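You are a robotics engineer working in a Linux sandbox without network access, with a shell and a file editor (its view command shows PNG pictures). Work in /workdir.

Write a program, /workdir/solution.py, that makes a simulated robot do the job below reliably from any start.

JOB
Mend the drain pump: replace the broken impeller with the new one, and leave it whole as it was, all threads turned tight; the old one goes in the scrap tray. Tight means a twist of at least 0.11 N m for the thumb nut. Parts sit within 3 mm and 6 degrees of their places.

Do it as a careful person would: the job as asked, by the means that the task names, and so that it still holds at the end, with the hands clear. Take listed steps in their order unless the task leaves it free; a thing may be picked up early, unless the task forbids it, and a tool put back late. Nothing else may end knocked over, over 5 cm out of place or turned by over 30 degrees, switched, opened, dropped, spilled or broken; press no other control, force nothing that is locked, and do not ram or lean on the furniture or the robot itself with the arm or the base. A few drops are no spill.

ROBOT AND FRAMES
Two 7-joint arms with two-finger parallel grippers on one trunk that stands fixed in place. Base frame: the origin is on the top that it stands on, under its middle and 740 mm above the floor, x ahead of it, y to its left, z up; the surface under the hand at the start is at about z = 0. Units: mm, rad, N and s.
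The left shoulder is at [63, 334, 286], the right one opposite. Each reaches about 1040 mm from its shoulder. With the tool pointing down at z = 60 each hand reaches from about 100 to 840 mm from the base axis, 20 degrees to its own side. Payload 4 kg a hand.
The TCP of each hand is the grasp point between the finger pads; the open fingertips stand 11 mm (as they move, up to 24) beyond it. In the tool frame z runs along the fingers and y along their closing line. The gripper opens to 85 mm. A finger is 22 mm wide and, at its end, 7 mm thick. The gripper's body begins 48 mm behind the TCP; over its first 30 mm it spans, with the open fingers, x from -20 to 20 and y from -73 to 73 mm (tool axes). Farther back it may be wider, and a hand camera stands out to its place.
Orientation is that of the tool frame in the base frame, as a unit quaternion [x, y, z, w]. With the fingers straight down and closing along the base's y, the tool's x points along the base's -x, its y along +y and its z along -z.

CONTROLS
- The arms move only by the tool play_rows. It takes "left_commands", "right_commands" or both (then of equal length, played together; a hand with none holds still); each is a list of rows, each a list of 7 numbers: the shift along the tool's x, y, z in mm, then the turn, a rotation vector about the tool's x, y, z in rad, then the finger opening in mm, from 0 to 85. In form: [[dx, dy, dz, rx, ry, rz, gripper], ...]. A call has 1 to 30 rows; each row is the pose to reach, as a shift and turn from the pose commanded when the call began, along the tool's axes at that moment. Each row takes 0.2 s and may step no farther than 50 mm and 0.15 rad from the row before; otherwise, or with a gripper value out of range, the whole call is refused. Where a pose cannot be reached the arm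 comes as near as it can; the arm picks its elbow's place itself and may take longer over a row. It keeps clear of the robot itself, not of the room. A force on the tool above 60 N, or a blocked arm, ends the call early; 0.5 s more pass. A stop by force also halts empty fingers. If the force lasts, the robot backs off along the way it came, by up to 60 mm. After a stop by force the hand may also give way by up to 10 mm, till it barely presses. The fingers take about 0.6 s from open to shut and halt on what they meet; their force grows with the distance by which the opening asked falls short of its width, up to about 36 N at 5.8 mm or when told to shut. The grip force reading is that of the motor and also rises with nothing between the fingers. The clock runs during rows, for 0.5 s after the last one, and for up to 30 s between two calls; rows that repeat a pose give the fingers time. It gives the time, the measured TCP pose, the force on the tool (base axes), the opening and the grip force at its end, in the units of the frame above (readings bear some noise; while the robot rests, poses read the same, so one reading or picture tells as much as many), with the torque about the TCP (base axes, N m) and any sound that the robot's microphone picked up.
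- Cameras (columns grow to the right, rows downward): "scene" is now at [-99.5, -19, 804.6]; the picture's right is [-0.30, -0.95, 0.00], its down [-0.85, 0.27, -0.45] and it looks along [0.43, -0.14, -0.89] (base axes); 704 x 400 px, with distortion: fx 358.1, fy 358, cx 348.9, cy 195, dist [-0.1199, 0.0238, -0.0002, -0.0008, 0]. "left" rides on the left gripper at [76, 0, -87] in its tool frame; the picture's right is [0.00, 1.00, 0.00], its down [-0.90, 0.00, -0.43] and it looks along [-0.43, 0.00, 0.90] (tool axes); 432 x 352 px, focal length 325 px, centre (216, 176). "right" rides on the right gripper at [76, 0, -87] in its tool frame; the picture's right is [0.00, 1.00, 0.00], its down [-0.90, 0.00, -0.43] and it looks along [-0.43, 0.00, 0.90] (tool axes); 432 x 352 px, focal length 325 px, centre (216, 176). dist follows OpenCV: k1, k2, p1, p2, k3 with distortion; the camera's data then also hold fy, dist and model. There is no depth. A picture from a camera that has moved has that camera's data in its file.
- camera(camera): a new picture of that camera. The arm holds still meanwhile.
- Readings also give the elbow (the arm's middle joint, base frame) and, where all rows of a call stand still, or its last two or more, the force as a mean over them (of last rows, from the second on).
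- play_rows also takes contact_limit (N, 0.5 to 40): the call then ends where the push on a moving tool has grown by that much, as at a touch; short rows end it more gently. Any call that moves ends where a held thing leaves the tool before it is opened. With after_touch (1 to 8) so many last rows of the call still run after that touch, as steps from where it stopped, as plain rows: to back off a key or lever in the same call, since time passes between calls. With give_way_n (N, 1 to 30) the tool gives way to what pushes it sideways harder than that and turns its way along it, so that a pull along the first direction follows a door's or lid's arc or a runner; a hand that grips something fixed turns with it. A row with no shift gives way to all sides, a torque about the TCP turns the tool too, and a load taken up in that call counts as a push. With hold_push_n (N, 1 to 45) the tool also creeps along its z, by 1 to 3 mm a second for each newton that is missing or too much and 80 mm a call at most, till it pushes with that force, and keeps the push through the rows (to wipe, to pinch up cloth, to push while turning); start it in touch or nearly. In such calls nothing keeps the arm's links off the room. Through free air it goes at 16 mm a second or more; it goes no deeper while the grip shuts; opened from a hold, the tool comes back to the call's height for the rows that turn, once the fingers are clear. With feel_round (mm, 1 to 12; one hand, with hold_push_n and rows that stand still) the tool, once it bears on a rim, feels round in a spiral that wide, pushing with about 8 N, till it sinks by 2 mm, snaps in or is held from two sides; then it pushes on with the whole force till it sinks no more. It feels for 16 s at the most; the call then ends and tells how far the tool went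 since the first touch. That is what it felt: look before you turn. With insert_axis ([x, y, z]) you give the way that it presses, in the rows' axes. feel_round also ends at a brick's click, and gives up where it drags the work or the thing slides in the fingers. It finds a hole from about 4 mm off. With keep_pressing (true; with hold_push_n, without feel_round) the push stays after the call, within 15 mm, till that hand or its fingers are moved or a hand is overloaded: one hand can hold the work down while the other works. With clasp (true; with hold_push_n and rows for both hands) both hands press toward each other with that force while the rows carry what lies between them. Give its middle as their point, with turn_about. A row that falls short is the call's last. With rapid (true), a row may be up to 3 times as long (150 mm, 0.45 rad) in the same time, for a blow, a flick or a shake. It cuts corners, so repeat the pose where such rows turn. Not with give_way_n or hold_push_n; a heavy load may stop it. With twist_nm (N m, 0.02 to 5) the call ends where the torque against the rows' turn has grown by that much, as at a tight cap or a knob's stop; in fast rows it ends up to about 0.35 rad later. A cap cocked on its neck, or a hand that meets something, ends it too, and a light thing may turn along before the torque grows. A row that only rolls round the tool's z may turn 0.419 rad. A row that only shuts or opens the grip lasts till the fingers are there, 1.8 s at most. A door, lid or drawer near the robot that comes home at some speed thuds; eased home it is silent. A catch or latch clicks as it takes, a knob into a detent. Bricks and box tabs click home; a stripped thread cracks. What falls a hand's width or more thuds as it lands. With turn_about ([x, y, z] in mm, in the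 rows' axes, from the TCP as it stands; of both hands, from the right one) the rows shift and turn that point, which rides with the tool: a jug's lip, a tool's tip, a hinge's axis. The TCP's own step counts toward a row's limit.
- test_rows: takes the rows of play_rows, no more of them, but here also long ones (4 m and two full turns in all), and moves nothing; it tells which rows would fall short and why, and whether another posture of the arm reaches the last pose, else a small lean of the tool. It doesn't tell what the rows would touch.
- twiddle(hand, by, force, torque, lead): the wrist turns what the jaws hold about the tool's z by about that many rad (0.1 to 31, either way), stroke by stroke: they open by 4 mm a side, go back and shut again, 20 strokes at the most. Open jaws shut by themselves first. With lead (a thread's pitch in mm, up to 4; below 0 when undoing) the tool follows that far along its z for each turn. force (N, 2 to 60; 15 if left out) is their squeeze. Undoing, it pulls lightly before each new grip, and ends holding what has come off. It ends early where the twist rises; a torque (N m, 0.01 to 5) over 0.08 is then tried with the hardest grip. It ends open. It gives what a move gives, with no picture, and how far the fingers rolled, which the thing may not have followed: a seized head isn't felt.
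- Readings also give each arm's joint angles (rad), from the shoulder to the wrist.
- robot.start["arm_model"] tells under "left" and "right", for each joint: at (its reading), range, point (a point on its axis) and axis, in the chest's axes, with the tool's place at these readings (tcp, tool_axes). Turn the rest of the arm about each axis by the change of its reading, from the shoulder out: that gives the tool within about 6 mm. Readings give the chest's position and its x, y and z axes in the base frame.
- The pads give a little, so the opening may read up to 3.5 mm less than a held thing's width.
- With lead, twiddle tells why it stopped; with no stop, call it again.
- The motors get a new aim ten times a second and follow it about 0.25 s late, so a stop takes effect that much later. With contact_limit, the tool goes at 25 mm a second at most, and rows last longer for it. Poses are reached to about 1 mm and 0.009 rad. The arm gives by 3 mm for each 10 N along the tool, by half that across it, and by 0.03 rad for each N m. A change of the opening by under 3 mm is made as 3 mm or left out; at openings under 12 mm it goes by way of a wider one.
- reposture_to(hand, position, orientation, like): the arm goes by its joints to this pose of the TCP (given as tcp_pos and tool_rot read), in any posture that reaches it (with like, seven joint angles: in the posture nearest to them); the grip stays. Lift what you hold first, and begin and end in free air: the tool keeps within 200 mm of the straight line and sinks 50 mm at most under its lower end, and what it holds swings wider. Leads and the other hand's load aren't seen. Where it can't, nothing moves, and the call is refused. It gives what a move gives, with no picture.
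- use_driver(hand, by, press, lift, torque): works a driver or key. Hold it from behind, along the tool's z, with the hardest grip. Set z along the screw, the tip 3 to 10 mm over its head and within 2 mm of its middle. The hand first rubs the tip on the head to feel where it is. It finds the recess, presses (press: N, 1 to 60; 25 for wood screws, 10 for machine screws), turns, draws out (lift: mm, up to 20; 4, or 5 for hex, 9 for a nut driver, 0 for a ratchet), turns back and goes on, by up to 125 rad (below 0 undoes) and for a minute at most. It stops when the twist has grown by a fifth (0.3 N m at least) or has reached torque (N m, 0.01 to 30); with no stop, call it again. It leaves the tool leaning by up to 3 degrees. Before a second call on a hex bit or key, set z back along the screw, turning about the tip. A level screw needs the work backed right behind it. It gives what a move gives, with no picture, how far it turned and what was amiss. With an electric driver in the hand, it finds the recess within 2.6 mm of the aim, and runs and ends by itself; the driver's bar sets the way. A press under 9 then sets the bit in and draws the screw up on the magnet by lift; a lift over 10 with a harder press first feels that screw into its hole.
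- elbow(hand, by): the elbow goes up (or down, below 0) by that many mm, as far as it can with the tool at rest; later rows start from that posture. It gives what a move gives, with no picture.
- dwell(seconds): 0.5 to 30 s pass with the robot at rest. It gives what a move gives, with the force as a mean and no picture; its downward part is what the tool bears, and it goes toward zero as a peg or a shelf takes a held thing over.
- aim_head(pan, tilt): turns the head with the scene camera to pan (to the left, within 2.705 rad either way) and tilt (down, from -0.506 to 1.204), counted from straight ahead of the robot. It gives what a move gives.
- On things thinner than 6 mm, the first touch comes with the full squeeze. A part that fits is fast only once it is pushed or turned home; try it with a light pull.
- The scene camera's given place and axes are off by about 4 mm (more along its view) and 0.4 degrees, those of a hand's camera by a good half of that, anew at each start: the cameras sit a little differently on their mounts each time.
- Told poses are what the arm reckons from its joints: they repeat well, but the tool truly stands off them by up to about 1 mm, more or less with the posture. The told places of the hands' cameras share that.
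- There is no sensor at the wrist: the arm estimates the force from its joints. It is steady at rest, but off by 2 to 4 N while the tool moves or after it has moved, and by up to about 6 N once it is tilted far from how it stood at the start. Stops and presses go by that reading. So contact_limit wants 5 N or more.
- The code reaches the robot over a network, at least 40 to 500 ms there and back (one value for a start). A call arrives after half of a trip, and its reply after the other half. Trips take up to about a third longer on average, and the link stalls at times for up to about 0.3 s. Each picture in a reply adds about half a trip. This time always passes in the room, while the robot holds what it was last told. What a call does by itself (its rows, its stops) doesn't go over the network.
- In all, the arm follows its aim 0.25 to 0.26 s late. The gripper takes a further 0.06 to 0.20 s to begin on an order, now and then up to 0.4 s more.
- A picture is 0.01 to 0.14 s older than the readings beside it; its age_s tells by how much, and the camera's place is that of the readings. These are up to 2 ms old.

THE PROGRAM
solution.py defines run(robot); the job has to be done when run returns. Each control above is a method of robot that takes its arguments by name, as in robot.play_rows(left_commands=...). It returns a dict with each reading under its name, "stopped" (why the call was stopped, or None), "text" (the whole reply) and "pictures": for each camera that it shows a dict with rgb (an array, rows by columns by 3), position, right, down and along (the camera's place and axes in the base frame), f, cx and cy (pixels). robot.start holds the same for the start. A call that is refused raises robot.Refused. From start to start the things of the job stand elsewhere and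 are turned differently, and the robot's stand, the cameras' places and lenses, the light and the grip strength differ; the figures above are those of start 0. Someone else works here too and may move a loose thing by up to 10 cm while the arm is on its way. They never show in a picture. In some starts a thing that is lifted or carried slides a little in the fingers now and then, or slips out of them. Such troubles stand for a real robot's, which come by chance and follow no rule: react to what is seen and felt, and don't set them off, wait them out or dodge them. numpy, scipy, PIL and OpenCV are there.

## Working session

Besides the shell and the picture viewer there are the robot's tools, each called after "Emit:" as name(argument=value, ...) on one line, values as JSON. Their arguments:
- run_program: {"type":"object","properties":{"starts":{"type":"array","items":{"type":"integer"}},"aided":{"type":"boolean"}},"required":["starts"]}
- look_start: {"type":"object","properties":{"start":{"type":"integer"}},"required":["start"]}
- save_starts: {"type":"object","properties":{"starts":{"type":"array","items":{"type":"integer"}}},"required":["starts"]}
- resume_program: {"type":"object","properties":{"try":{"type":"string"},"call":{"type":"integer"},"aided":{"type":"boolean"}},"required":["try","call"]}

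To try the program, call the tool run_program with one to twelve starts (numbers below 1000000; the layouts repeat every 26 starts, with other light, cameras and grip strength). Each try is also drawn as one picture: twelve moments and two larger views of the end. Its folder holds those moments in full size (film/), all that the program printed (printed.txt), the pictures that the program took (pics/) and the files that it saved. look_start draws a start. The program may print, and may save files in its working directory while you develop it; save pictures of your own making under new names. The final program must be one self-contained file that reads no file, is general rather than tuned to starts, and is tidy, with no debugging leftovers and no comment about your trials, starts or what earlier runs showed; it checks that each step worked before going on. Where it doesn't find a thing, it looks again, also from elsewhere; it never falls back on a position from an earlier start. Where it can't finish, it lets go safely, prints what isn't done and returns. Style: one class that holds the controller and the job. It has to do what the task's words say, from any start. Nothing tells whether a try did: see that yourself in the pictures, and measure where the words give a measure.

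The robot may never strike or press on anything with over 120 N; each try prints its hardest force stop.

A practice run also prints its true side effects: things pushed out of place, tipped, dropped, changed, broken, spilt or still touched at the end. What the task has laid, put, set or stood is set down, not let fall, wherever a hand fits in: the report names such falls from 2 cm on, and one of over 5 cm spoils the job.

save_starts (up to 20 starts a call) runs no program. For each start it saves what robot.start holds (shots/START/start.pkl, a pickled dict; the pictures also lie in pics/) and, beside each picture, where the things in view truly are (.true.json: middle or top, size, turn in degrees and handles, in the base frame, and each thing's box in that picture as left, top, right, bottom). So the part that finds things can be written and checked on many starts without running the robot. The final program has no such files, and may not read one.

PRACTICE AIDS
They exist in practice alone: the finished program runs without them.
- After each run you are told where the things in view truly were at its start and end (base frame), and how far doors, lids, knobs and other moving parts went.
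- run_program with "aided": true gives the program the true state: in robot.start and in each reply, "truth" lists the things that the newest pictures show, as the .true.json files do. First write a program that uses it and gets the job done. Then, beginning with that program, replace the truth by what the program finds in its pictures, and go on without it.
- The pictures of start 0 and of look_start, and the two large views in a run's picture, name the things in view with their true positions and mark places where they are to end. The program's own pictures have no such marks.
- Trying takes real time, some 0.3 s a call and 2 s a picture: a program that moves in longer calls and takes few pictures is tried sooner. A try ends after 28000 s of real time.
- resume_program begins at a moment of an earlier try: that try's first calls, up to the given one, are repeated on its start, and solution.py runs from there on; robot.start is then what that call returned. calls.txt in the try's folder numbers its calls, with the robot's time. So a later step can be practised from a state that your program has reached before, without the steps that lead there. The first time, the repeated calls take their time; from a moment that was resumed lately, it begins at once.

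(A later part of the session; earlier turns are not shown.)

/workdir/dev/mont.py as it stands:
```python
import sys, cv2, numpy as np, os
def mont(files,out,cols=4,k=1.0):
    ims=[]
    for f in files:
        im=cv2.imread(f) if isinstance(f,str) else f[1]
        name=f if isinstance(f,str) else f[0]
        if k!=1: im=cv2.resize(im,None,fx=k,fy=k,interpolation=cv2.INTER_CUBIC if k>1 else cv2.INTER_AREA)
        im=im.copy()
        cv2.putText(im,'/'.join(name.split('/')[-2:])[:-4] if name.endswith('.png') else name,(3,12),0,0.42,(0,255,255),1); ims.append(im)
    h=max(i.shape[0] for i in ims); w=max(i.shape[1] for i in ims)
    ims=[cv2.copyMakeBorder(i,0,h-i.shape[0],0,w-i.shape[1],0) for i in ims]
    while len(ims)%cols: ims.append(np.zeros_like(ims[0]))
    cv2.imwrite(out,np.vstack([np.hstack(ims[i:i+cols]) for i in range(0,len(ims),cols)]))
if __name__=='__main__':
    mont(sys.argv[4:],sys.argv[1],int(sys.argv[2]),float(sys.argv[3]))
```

View /workdir/dev/m0.png

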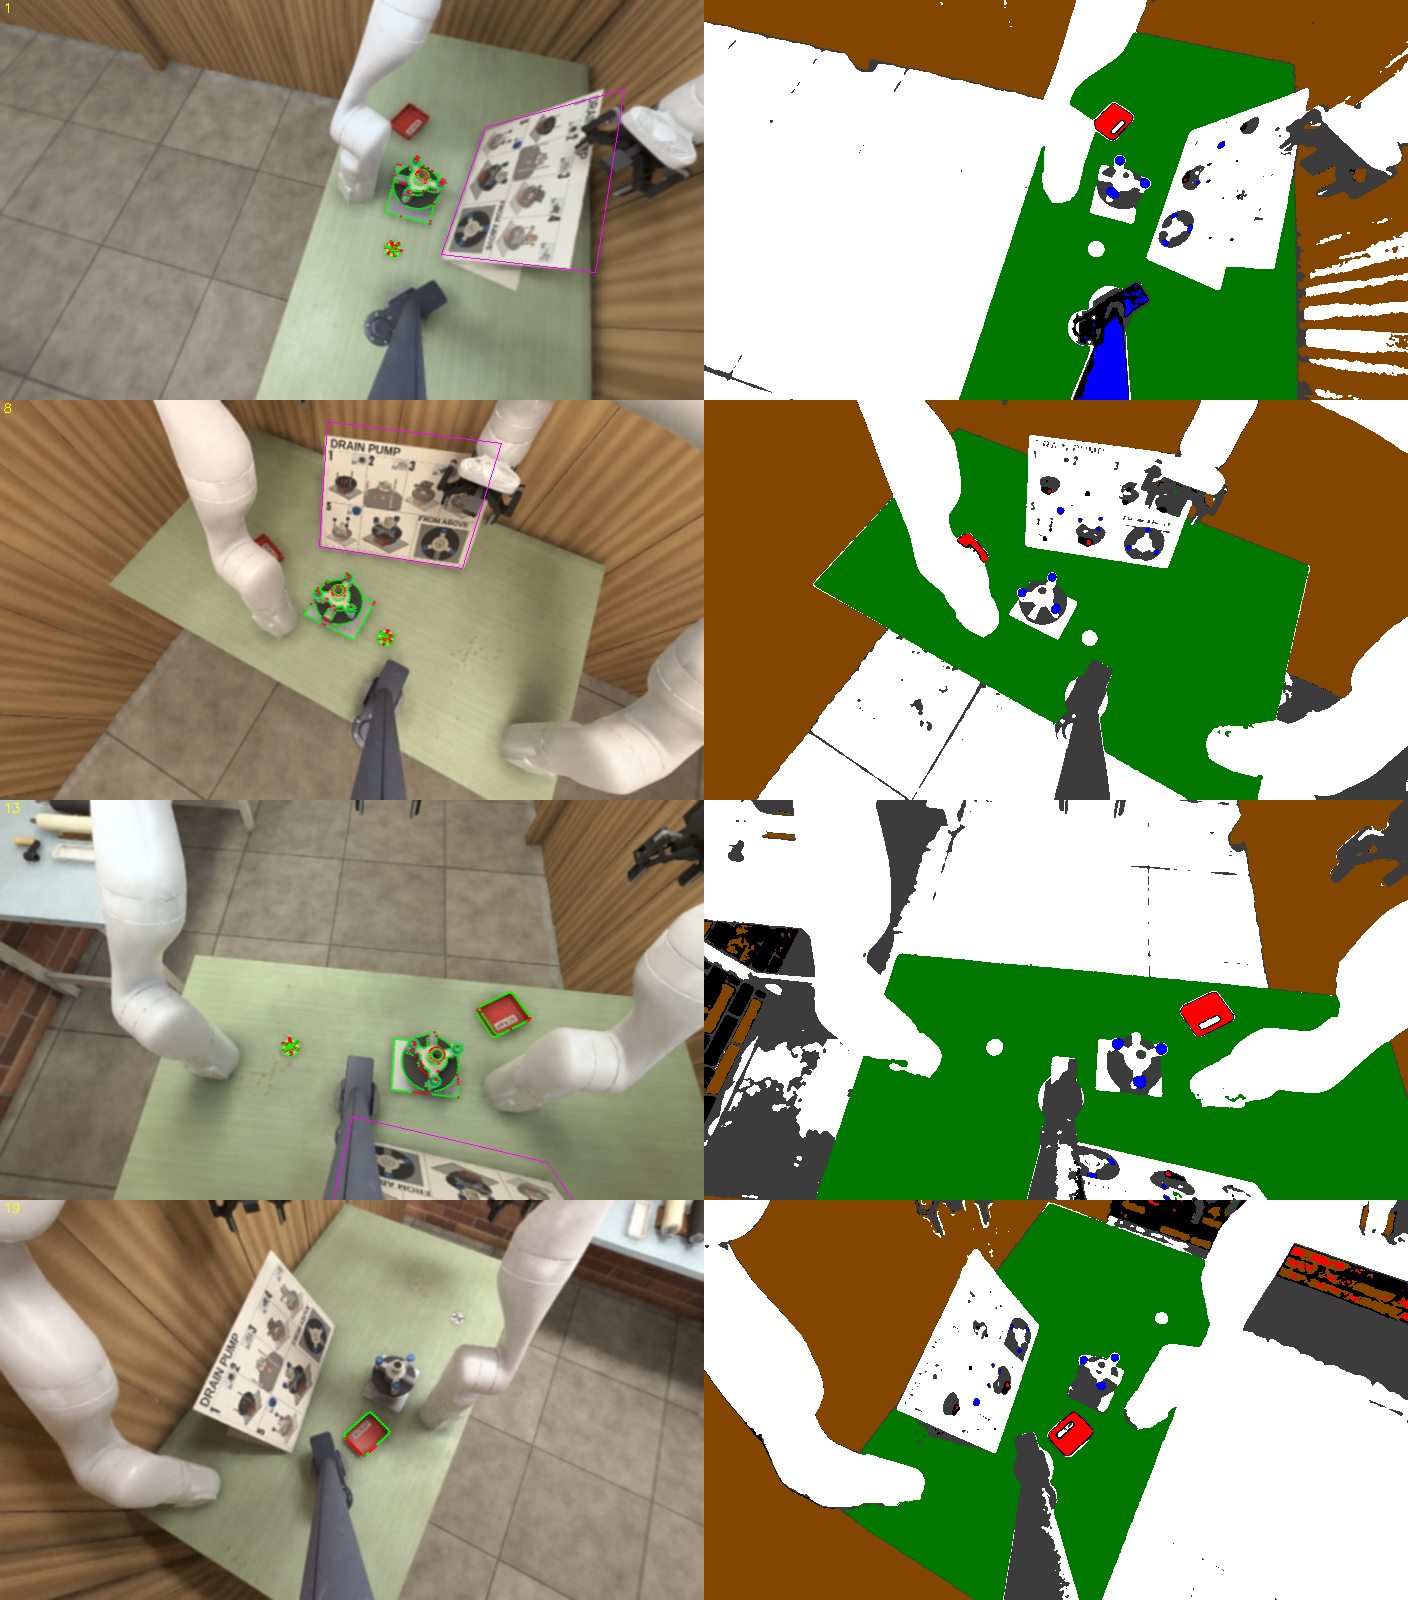

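```bash
cd /workdir; ls; ls dev dev/src; cat dev/src/a_head.py
```

```text
dev
pics
runs
shots
solution.py
start0
dev:
a.png
b.png
col.py
dims.pkl
dims.py
e1.py
e10.py
e11.py
e12.py
e2.py
e3.py
e4.py
e5.py
e6.py
e7.py
e8.py
e9.py
geo.py
kin.py
lay.py
lg.sh
lib.py
m0.png
m1.png
m2.png
mont.py
src
t1.py
tv.py
vis.py

dev/src:
a_head.py
b_vision.py
"""Mends the drain pump: takes it apart, swaps the impeller and puts it together again.

Poses are 4 x 4 matrices in the base frame (mm, rad). A part's own frame lies in the middle of its
underside, with z up; the pump's x points at the stud opposite the spout.
"""
import re
from types import SimpleNamespace as Record

import cv2
import numpy as np
from numpy.linalg import inv, norm
from scipy.spatial.transform import Rotation

UP = np.array([0.0, 0.0, 1.0])
TURN = 2 * np.pi


def frame(at=(0, 0, 0), turn=(0, 0, 0)):
    """Poses from positions and rotation vectors, either of which may be a stack."""
    at, turn = np.broadcast_arrays(np.array(at, float), np.array(turn, float))
    pose = np.zeros(at.shape[:-1] + (4, 4))
    pose[..., :3, :3] = Rotation.from_rotvec(turn.reshape(-1, 3).copy()).as_matrix().reshape(at.shape + (3,))
    pose[..., :3, 3], pose[..., 3, 3] = at, 1
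    return pose


def upright(at=(0, 0, 0), yaw=0.0):
    return frame(at, np.multiply.outer(yaw, UP))


def raised(pose, by):
    return frame(np.multiply.outer(by, UP)) @ pose


def carry(pose, points):
    return points @ np.swapaxes(pose[..., :3, :3], -1, -2) + pose[..., None, :3, 3]


def rotvec(pose):
    return Rotation.from_matrix(pose[..., :3, :3].reshape(-1, 3, 3)).as_rotvec().reshape(pose.shape[:-2] + (3,))


def yaw_of(pose):
    return np.arctan2(-pose[..., 0, 1], pose[..., 1, 1])


def tilt_of(pose):
    return np.arccos(np.clip(pose[2, 2], -1, 1))


def apart(one, other):
    """The level distance between poses."""
    return norm(one[..., :2, 3] - other[..., :2, 3], axis=-1)


def circle(radius, z, at=(0, 0)):
    angles = np.linspace(0, TURN, 8 * int(2 + radius / 6), endpoint=False)
    return np.c_[at[0] + radius * np.cos(angles), at[1] + radius * np.sin(angles), np.full(len(angles), z)]


def drum(radius, low, high, at=(0, 0)):
    return np.r_[circle(radius, low, at), circle(radius, high, at)]


def bar(near, far, width, low, high, yaw=0.0):
    corners = [(x, y, z) for z in (low, high) for x in (near, far) for y in (-width / 2, width / 2)]
    return carry(upright(yaw=yaw), np.array(corners, float))


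def block(low, high, radius=0.0, half=(0, 0), at=(0, 0)):
    """An upright obstacle: a rectangle widened by a radius, between two heights."""
    return frame((*at, (low + high) / 2)), np.array([*half, (high - low) / 2]), radius


# The robot.
SHOULDER = {'left': np.array([60, 330, 285.7]), 'right': np.array([60, -330, 285.7])}
SIDE = {'left': 1, 'right': -1}
UPPER_ARM, FOREARM, WRIST = 420.8, 314.3, 309.5
DOWN = np.diag([-1.0, 1.0, -1.0, 1.0])
CAMERA = frame((76, 0, -87), (0, -np.radians(25.5), 0)) @ upright(yaw=TURN / 4)
FINGERTIP = (20, 28, 40, 50, 54, 70, 85), (24.1, 23.9, 22.8, 21.1, 20.3, 16.5, 11)
TWISTS = np.radians(np.arange(45, 316, 5))
MAST = [block(0, 150, 58), block(0, 850, 0, (95, 45), (-135, 0))]
HIGH = 420
SHUT = 0

# The things: convex solids and rings to find them by, blocks to keep clear of, and how to hold them.
ARMS = np.radians([0, 115, -115])
STUDS = 50 * np.c_[np.cos(ARMS), np.sin(ARMS)]
STUD_TOP, SHAFT_TOP, THREAD_START, PITCH = 109, 79, 102, 1.0
VANES = [bar(7, 20.1, 1.9, 3, 13, (k + 0.5) * TURN / 6) for k in range(6)]
TRAY_RIM = np.concatenate([circle(9, 26, (x, y)) for x in (-31, 31) for y in (-41, 41)])
PUMP = Record(
    solids=[bar(-59.5, 59.5, 148.6, 10, 10.3), drum(60.6, 54.4, 62), drum(2.6, 62, SHAFT_TOP)]
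    + [drum(2.8, 62, 89, at) for at in STUDS]
    + [np.r_[drum(3, 96, 107, at), circle(2, STUD_TOP, at)] for at in STUDS],
    rings=[circle(22.7, 62.9), circle(26.7, 62.9), circle(2.35, SHAFT_TOP)] + [circle(2, STUD_TOP, at) for at in STUDS],
    blocks=[block(0, 55, 2, (60, 75)), block(0, 113, 62), block(0, 127, 17)],
    core=58, face=62, radius=75, period=TURN)
CHAMBER = Record(
    solids=[drum(26.8, 0, 28), drum(9.9, -60, -25, (0, 14))[:, [2, 0, 1]]]
    + [drum(9.3, 0, 6.4, at) for at in STUDS] + [bar(22, 48, 14.5, 0, 6.4, yaw) for yaw in ARMS],
    rings=[circle(26.8, 28), circle(11.8, 28)] + [circle(3.3, 6.4, at) for at in STUDS],
    blocks=[block(0, 28, 61)],
    core=26, face=22, radius=61, period=TURN,
    width=54, opening=66, tips=19, grips=np.radians([0, 180, 20, 160, 200, -20, 45, 135, 225, -45]))
COVER = Record(
    solids=[drum(27, 0, 6), np.r_[drum(14.2, 6, 36), circle(15.8, 32.3)]]
    + [drum(9.3, 0, 6, at) for at in STUDS] + [bar(22, 48, 14.9, 0, 6, yaw) for yaw in ARMS],
    rings=[circle(14.1, 36), circle(11.3, 36)] + [circle(3.25, 6, at) for at in STUDS],
    blocks=[block(0, 7, 60), block(0, 36, 27)],
    core=26, face=10, radius=60, period=TURN,
    width=30, opening=46, tips=16.5, grips=np.radians(np.arange(0, 360, 15)))
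IMPELLER = Record(
    solids=[drum(20.2, 0, 3), drum(6.9, 3, 21)] + VANES,
    rings=[circle(6.9, 21), circle(3.1, 21)] + [vane[4:] for vane in VANES],
    blocks=[block(0, 21, 22)],
    core=19, face=7, radius=21, period=TURN / 6,
    width=40, opening=54, tips=1.0, grips=np.radians(np.arange(0, 360, 60)))
NUT = Record(
    solids=[drum(10.3, 5, 16)], rings=[circle(3.2, 16)], blocks=[block(0, 16, 12)],
    core=10, face=13, radius=11, period=0,
    width=21, opening=32, tips=4.2, grips=np.radians(np.arange(0, 360, 15)))
TRAY = Record(
    solids=[np.r_[TRAY_RIM, TRAY_RIM * (0.95, 0.95, 0)]], rings=[TRAY_RIM], blocks=[block(0, 27, 3, (40, 50))],
    core=42, face=13, radius=64, period=TURN / 2)
LEAFLET = Record(slope=np.arctan2(193, 265), length=np.hypot(193, 265), width=420)

# How far a fit may move a pose: along x, y, z, and about them.
STANDING = np.array([4, 4, 0.01, 1e-4, 1e-4, 0.1])
FREE = np.array([4, 4, 4, 0.1, 0.1, 0.1])
GOOD_FIT = 0.36

# The top-down map of the table.
CELL = 3
GRID = np.stack(np.meshgrid(np.arange(-600, 1000, CELL), np.arange(-1000, 1000, CELL), [0], indexing='ij'),
                -1)[:, :, 0].astype(float)
```

```bash
cd /workdir; cat dev/src/b_vision.py; cat dev/tv.py; cat dev/t1.py
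```

```text
class PumpRepair:
    """The controller of the two arms and the job that they do."""

    def __init__(self, robot):
        def thing(name, shape, colour, seat=None, place='pump'):
            return Record(name=name, shape=shape, colour=colour, seat=seat, place=place, pose=None, hold=None)

        self.robot = robot
        self.reading = robot.start
        self.hand = self.main = self.held = None
        self.grip = 85
        self.bias = {hand: np.zeros(3) for hand in SIDE}
        self.lens = {}
        self.pump = thing('pump', PUMP, 'dark', place='table')
        self.tray = thing('scrap tray', TRAY, 'red', place='table')
        self.old = thing('broken impeller', IMPELLER, 'brown', upright((0, 0, 64)))
        self.new = thing('new impeller', IMPELLER, 'pale', upright((0, 0, 64)), 'table')
        self.chamber = thing('pump chamber', CHAMBER, 'grey', upright((0, 0, 62)))
        self.cover = thing('inlet cover', COVER, 'pale', upright((0, 0, 90)))
        self.nuts = [thing('thumb nut', NUT, 'blue', upright((*at, 96))) for at in STUDS]
        self.things = [self.pump, self.tray, self.old, self.new, self.chamber, self.cover, *self.nuts]
        self.leaflet = []
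        self.bare = np.zeros(GRID.shape[:2], bool)
        self.table = np.ones(GRID.shape[:2], bool)

    # ------------------------------------------------------------------ pictures

    def look(self, camera=None):
        camera = camera or self.hand
        view = self.develop(self.robot.camera(camera=camera)['pictures'][camera], camera)
        if camera in SIDE:
            self.bias[camera] = view.tool[:3, 3] - self.reading[camera + '_tcp_pos']
        return view

    def develop(self, picture, camera):
        """Turns a picture into a pinhole view with its edge directions and colour classes."""
        rgb = picture['rgb'].astype(np.float32)
        centre = np.array([picture['cx'], picture['cy']]) - 0.5
        if 'dist' in picture:
            matrix = np.array([[picture['f'], 0, centre[0]], [0, picture['fy'], centre[1]], [0, 0, 1]])
            pinhole = np.array([[picture['f'], 0, centre[0]], [0, picture['f'], centre[1]], [0, 0, 1]])
            rgb = cv2.undistort(rgb, matrix, np.array(picture['dist'], float), None, pinhole)
        told = np.eye(4)
        told[:3] = np.c_[picture['right'], picture['down'], picture['along'], picture['position']]
        image = cv2.GaussianBlur(rgb, (0, 0), 0.7)
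        slope = (cv2.Sobel(image, -1, 1, 0) + 1j * cv2.Sobel(image, -1, 0, 1)) / 8
        edges = (slope ** 2).sum(2) / ((abs(slope) ** 2).sum(2) + 16)
        edges = cv2.GaussianBlur(edges.real, (0, 0), 0.9) + 1j * cv2.GaussianBlur(edges.imag, (0, 0), 0.9)
        red, light, blue = np.log(image + 6).transpose(2, 0, 1)
        red, blue = red - light, blue - light
        green = (red + blue < -0.14) & (red < 0.12) & (blue < -0.08)
        light = light - np.median(light[green] if green.any() else light)
        plain = ~green & (red < 0.2) & (blue - red < 0.15)
        colours = dict(green=green, blue=blue - red > 0.2, red=(red > 0.45) & (blue > -0.45),
                       brown=(red > 0.2) & (red < 0.45) & (blue < -0.28), pale=plain & (light > -0.4),
                       grey=plain & (light > -1.1), dark=plain & (light < -0.35))
        view = Record(image=image, edges=edges, colours=colours, focal=picture['f'], centre=centre, fingers=[],
                      camera=told @ self.lens.get(camera, np.eye(4)),
                      doubt=np.array([0, 0, 0 if camera in self.lens else 4, 0, 0, 0]))
        if camera in SIDE:
            view.tool = told @ inv(CAMERA)
            view.fingers = [carry(view.tool, solid) for solid in self.fingers(self.reading[camera + '_gripper_width'])]
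        return view

    @staticmethod
    def fingers(width):
        """Convex solids that cover the fingers and their links, in the tool frame."""
        tip, inner = np.interp(width, *FINGERTIP), width / 2
        pad = (inner - 1, tip + 1), (inner + 8, tip + 1), (inner - 1, tip - 45), (inner + 24, tip - 45)
        link = (inner + 3, tip - 40), (inner + 24, tip - 40), (inner + 3, -62), (75, -62), (62, tip - 55)
        return [np.array([(x, side * y, z) for x in (-half, half) for y, z in section])
                for side in (1, -1) for half, section in ((12, pad), (20, link))]

    @staticmethod
    def project(view, points, camera=None):
        camera = view.camera if camera is None else camera
        local = (points - camera[:3, 3]) @ camera[:3, :3]
        return view.focal * local[..., :2] / np.maximum(local[..., 2:], 5) + view.centre

    @staticmethod
    def sample(image, pixels, outside=0):
        column, row = np.moveaxis(np.round(pixels).astype(int), -1, 0)
        inside = (column > 1) & (row > 1) & (column < image.shape[1] - 2) & (row < image.shape[0] - 2)
        return np.where(inside, image[row * inside, column * inside], outside)

    # ------------------------------------------------------------------ fitting outlines

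    def pose_of(self, part):
        if part.place == 'pump':
            return self.pump.pose @ part.seat
        return self.tool() @ part.hold if part.place == 'hand' else part.pose

    def body(self, part, what):
        """A thing's solids or rings in its own frame; the pump's include those of the parts on it."""
        own = list(getattr(part.shape, what))
        if part is self.pump:
            own += [carry(other.seat, piece) for other in self.things if other.place == 'pump'
                    for piece in getattr(other.shape, what)]
        return own

    def heights(self, view, part, pose):
        """For each pixel, the top of the highest known solid in it."""
        solids = [carry(pose, solid) for solid in self.body(part, 'solids')]
        for other in self.things:
            counted = other is part or (other.place == 'pump' and part is self.pump)
            if not counted and other is not self.tray and self.pose_of(other) is not None:
                solids += [carry(self.pose_of(other), solid) for solid in other.shape.solids]
        layers = sorted(((solid[:, 2].max(), solid) for solid in solids), key=lambda layer: layer[0])
        heights = np.full(view.image.shape[:2], -50, np.float32)
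        for top, solid in layers + [(999, finger) for finger in view.fingers]:
            hull = cv2.convexHull(np.round(16 * self.project(view, solid).clip(-4000, 4000)).astype(np.int32))
            cv2.fillConvexPoly(heights, hull, float(top), shift=4)
        return heights

    def outline(self, view, part, pose, only_round=False):
        """Points on the thing's visible edges, in its own frame, with the edges' normals in the picture."""
        heights = self.heights(view, part, pose)
        points, normals = [np.zeros((0, 3))], [np.zeros((0, 2))]
        for what, step_down in (('solids', 0.3), ('rings', -0.3)):
            for piece in self.body(part, what):
                radii = norm(piece[:, :2], axis=1)
                if only_round and (len(piece) <= 8 or np.ptp(radii) > 2):
                    continue
                placed = carry(pose, piece)
                top, pixels = placed[:, 2].max(), self.project(view, placed)
                first = cv2.convexHull(pixels.astype(np.float32), returnPoints=False)[:, 0]
                second = np.roll(first, -1)
                sides = pixels[second] - pixels[first]
                lengths = norm(sides, axis=1) + 1e-9
                ends = np.cumsum(lengths)
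                along = np.linspace(0, ends[-1], int(np.clip(ends[-1] / 2.5, 10, 400)), endpoint=False)
                side = np.searchsorted(ends, along, 'right')
                back = ((ends[side] - along) / lengths[side])[:, None]
                spots = pixels[second[side]] - back * sides[side]
                outward = sides[side][:, ::-1] * (1, -1) / lengths[side, None]
                seen = ((self.sample(heights, spots - 2.5 * outward, 999) < top + 0.3)
                        & (self.sample(heights, spots + 2.5 * outward, 999) < top - step_down))
                points.append((back * piece[first[side]] + (1 - back) * piece[second[side]])[seen])
                normals.append(outward[seen])
        return np.concatenate(points), np.concatenate(normals)

    def slide(self, view, part, pose, reach, only_round=False):
        """The level shift of the pose that lays the outline best along the picture's edges, and its score."""
        points, normals = self.outline(view, part, pose, only_round)
        step = 2 * norm(pose[:3, 3] + part.shape.face * UP - view.camera[:3, 3]) / view.focal
        steps = step * np.arange(-np.ceil(reach / step), np.ceil(reach / step) + 1)
        shifts = np.stack(np.meshgrid(steps, steps, [0]), -1).reshape(-1, 3)
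        edges = self.sample(view.edges, self.project(view, carry(pose, points) + shifts[:, None]))
        scores = (edges @ (normals @ (1, -1j)) ** 2).real / (len(points) + 15)
        return frame(shifts[scores.argmax()]) @ pose, scores.max()

    def edge_marks(self, view, part, pose, reach):
        """The outline's points, and where along its normals the picture's edges really lie."""
        points, normals = self.outline(view, part, pose)
        if not len(points):
            return points, normals, np.zeros(0), np.zeros(0)
        pixels = self.project(view, carry(pose, points))
        steps = np.arange(-reach - 1, reach + 1.01, 0.5)
        probes = (pixels[:, None] + steps[:, None] * normals[:, None]).astype(np.float32)
        profile = cv2.remap(view.image, probes, None, cv2.INTER_LINEAR, borderMode=cv2.BORDER_REPLICATE)
        slope = norm(profile[:, 2:] - profile[:, :-2], axis=2)
        before, here, after = slope[:, :-2], slope[:, 1:-1], slope[:, 2:]
        merit = here * (here >= before) * (here >= after) * np.exp(-(steps[2:-2] / reach) ** 2)
        best = np.arange(len(points)), merit.argmax(1)
        bend = np.minimum(before[best] - 2 * here[best] + after[best], -1e-3)
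        offsets = steps[2:-2][best[1]] + np.clip(0.25 * (before[best] - after[best]) / bend, -0.5, 0.5)
        return points, normals, (pixels * normals).sum(1) + offsets, np.minimum(here[best] / 20, 1) * merit.any(1)

    def fit(self, views, part, guess, spread, starts=None):
        """Refines a pose on the edges of one or more views; gives it and the correction of their camera."""
        scale, change = np.r_[spread, views[0].doubt], np.zeros(12)

        def moved(change):
            shift, turn, lens_shift, lens_turn = (change * scale).reshape(4, 3)
            return frame(guess[:3, 3] + shift, turn) @ frame(-guess[:3, 3]) @ guess, frame(lens_shift, lens_turn)

        def misfit(change):
            pose, lens = moved(change)
            return np.concatenate([
                weights * ((self.project(view, carry(pose, points), view.camera @ lens) * normals).sum(1) - targets)
                for view, (points, normals, targets, weights) in zip(views, marks)])

        for reach in (4, 3, 2, 1.5, 1.5):
            pose, lens = moved(change)
            marks = [self.edge_marks(Record(**{**vars(view), 'camera': view.camera @ lens}), part, start, reach)
                     for view, start in zip(views, starts or [pose] * len(views))]
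            errors = misfit(change)
            slopes = np.stack([misfit(change + nudge) - errors for nudge in 1e-3 * np.eye(12)], 1) / 1e-3
            step = np.zeros(12)
            for softness in (20 if starts else 2, 1, 0.5, 0.3, 0.3):
                trust = slopes.T / (1 + ((errors + slopes @ step) / (softness * reach)) ** 2)
                step = -np.linalg.solve(trust @ slopes + 4 * np.eye(12), trust @ errors + 4 * change)
            change, starts = change + step, None
        return moved(change)

    def match(self, view, part, guess, reach=5, spin=False, spread=STANDING):
        """The pose near the guess (with spin, at any yaw) that fits the picture best, and how well it does."""
        pose = guess
        if part is not self.tray:
            pose, reach = self.slide(view, part, guess, reach, only_round=spin)[0], 1
        if spin or part is self.tray:
            yaws = np.arange(0, part.shape.period, 2.6 / part.shape.radius) if spin and part.shape.period else [0]
            pose = max((self.slide(view, part, pose @ upright(yaw=yaw), reach) for yaw in yaws),
                       key=lambda found: found[1])[0]
        pose, lens = self.fit([view], part, pose, spread)
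        return pose, self.slide(Record(**{**vars(view), 'camera': view.camera @ lens}), part, pose, 0)[1]

    # ------------------------------------------------------------------ finding things

    def from_above(self, view, colour, height):
        """A colour class of the view, laid out on the map as if it lay at that height."""
        return self.sample(view.colours[colour], self.project(view, GRID + height * UP))

    def hints(self, view, part):
        """Places on the table where the view shows a patch of the thing's colour and size."""
        def mean_within(radius):
            disc = cv2.getStructuringElement(cv2.MORPH_ELLIPSE, (2 * int(radius / CELL) + 1,) * 2)
            return cv2.filter2D(patch, -1, disc / np.float32(disc.sum()))

        patch = self.from_above(view, part.colour, part.shape.face).astype(np.float32)
        response = (mean_within(part.shape.core) - mean_within(2 * part.shape.core + 5)) * self.table
        found = []
        while response.max() > 0.12 and len(found) < 6:
            at = GRID[np.unravel_index(response.argmax(), response.shape)]
            response[norm(GRID - at, axis=2) < 1.2 * part.shape.core + 8] = 0
            found.append(upright(at))
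        return [hint for hint in found if not self.taken(part, hint)]

    def taken(self, part, pose):
        """Whether a place is that of the pump or of another thing that looks the same."""
        return any(other is not part and other.place == 'table' and other.pose is not None
                   and apart(pose, other.pose) < other.shape.core + 5
                   for other in self.things if other is self.pump or other.colour == part.colour)

    def recognise(self, view, part):
        """Finds a thing that stands on the table, where it was last seen or else anywhere in the view."""
        if part.pose is not None:
            pose, score = self.match(view, part, part.pose, 10)
            if score > GOOD_FIT + 0.12 and self.coloured(view, part, pose):
                part.pose = pose
                return True
        found = [self.match(view, part, hint, 6 + part.shape.core / 4, spin=True) for hint in self.hints(view, part)]
        found = [(pose, score) for pose, score in found if score > GOOD_FIT and self.coloured(view, part, pose)]
        if found:
            part.pose = max(found, key=lambda candidate: candidate[1])[0]
        return bool(found)

    def coloured(self, view, part, pose):
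        face = carry(pose, circle(0.7 * part.shape.core, part.shape.face))
        return self.sample(view.colours[part.colour], self.project(view, face)).mean() > 0.3

    def find_leaflet(self, views):
        """Fits the leaning board: pale just inside its border and not just outside."""
        def border(margin):
            across, upward = LEAFLET.width / 2 + margin, np.linspace(0, LEAFLET.length, 12)
            flat = [(side * across, up) for side in (-1, 1) for up in upward[1:-1]]
            flat += [(y, up) for y in np.linspace(-190, 190, 14) for up in (-margin, LEAFLET.length + margin)]
            return np.array([(up * np.sin(LEAFLET.slope), y, up * np.cos(LEAFLET.slope)) for y, up in flat])

        def best(around, reach, step, yaws, margin):
            steps = np.arange(-reach, reach + 1, step)
            shifts = np.stack(np.meshgrid(steps, steps, [0]), -1).reshape(-1, 3)
            poses = np.concatenate([around @ upright(shifts, yaw) for yaw in yaws])
            scores = 0
            for view in views:
                inner, outer = (self.sample(view.colours['pale'], self.project(view, carry(poses, border(side))))
                                for side in (-margin, margin))
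                scores = np.maximum(scores, (inner & ~outer).mean(1))
            return poses[scores.argmax()], scores.max()

        pose, _ = best(self.pump.pose @ frame((240, 0, 0)), 240, 12, np.radians(np.arange(-40, 41, 4)), 10)
        pose, score = best(pose, 15, 3, np.radians(np.arange(-4, 5)), 4)
        if score > 0.3:
            board = pose @ frame(turn=(0, LEAFLET.slope, 0)) @ frame(LEAFLET.length / 2 * UP)
            prop, half, radius = block(0, 150, 10, (45, LEAFLET.width / 2), (150, 0))
            self.leaflet = [(board, np.array([0, LEAFLET.width / 2, LEAFLET.length / 2 + 10]), 12),
                            (pose @ prop, half, radius)]

    def map_table(self, views):
        """Marks where the table lies, and where it was seen to be bare."""
        for view in views:
            self.bare |= self.from_above(view, 'green', 0).astype(bool)
        bare = cv2.morphologyEx(self.bare.astype(np.uint8), cv2.MORPH_CLOSE, np.ones((3, 3)))
        wide = cv2.morphologyEx(bare, cv2.MORPH_OPEN, np.ones((17, 17)))
        if not wide.any():
            raise RuntimeError('the table is not to be seen')
        self.table = cv2.fillConvexPoly(np.zeros_like(wide), cv2.convexHull(cv2.findNonZero(wide)), 1) > 0
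        self.bare = (bare > 0) & self.table

import sys,time,pickle,json,glob,numpy as np,cv2
sys.path.insert(0,'/workdir/dev')
from mont import mont
np.set_printoptions(suppress=True,precision=2,linewidth=200)
import os
src=''.join(open(f).read() for f in sorted(glob.glob('/workdir/dev/src/[a-h]_*.py')))
exec(compile(src,'sol','exec'))
def tpose(o):
    a=np.radians(o['yaw']+90); c=np.array((o.get('centre') or o['top'])[:2])
    if o['name']=='inlet cover': c=c-14.4*np.array([np.cos(a),np.sin(a)])
    return upright((*c,o['foot_top_z'][0] if 'foot_top_z' in o else 0),a)
def tr(T,name): return [tpose(o) for o in T if o['name']==name and ('centre' in o or 'top' in o)]
def err(P,Q,period=2*np.pi): 
    period=period or 1e-9
    return np.r_[P[:3,3]-Q[:3,3],np.degrees((yaw_of(P)-yaw_of(Q)+period/2)%period-period/2)]
def draw(j,v,parts,k=2):
    im=cv2.resize(v.image[...,::-1].clip(0,255).astype(np.uint8),None,fx=k,fy=k,interpolation=cv2.INTER_CUBIC)
    for p,T in parts:
        pts,n,t,w=j.edge_marks(v,p,T,2)
        if not len(pts): continue
        uv=j.project(v,carry(T,pts)); o=t-(uv*n).sum(1)
        for q,a,b in zip(uv,o,w): cv2.circle(im,tuple(np.round(((q+.5)*k-.5)*16).astype(int)),int(7*k),(0,255,0) if abs(a)<.7 and b>.25 else (0,0,255),-1,cv2.LINE_AA,4)
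    return im
from tv import *
ims=[]
for s in range(26):
    st=pickle.load(open(f'/workdir/shots/{s}/start.pkl','rb')); T=json.load(open(f'/workdir/shots/{s}/pics/000_scene.true.json'))['things']
    j=PumpRepair(Record(start=st)); t=time.time()
    v=j.develop(st['pictures']['scene'],'scene'); vs=[v]
    if os.path.exists(f'/workdir/runs/007_start{s}/head0.pkl'): vs.append(j.develop(pickle.load(open(f'/workdir/runs/007_start{s}/head0.pkl','rb')),'scene'))
    j.map_table(vs); line=f'{s:2d} '
    po=j.pose_of; j.pose_of=lambda p: None if p.place=='pump' and j.pump.pose is None else po(p)
    for p,n in((j.pump,'pump chamber'),(j.new,'new impeller'),(j.tray,'scrap tray')):
        H=j.hints(v,p); F=[j.match(v,p,h,6+p.shape.core/4,spin=True) for h in H]; Q=tr(T,n)
        good=[f for f in F if Q and apart(f[0],Q[0])<12]; bad=[f[1] for f in F if not(Q and apart(f[0],Q[0])<12) and j.coloured(v,p,f[0])]
        if good: 
            g=max(good,key=lambda f:f[1]); p.pose=g[0]; e=err(g[0],Q[0],p.shape.period); line+='| %s %.2f %d (%.0f %.0f %.0f) bad %.2f '%(n[:4],g[1],j.coloured(v,p,g[0]),e[0],e[1],e[3],max(bad+[0]))
        else: line+='| %s -- %d bad %.2f '%(n[:4],len(Q),max(bad+[0]))
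    if j.pump.pose is not None:
        j.find_leaflet(vs); Q=tr(T,'leaflet')
        if j.leaflet and Q: line+='| leaf '+str(err(j.leaflet[0][0],Q[0]))
        elif j.leaflet: line+='| leaf at '+str(j.leaflet[0][0][:2,3])
    print(line,'%.1fs'%(time.time()-t),flush=True)
    if s in(1,8,13,19):
        im=draw(j,v,[(p,p.pose) for p in(j.pump,j.new,j.tray) if p.pose is not None],1)
        if j.leaflet:
            c=carry(j.leaflet[0][0],np.array([[0,210,164],[0,-210,164],[0,-210,-164],[0,210,-164.]])); cv2.polylines(im,[j.project(v,c).astype(np.int32)],True,(255,0,255))
        m=np.zeros_like(im)
        for k,c in dict(green=(0,120,0),grey=(110,110,110),dark=(60,60,60),pale=(255,255,255),brown=(0,70,130),red=(0,0,255),blue=(255,0,0)).items(): m[v.colours[k]]=c
        ims+=[(str(s),im),('',m)]
mont(ims,'m0.png',2)
```

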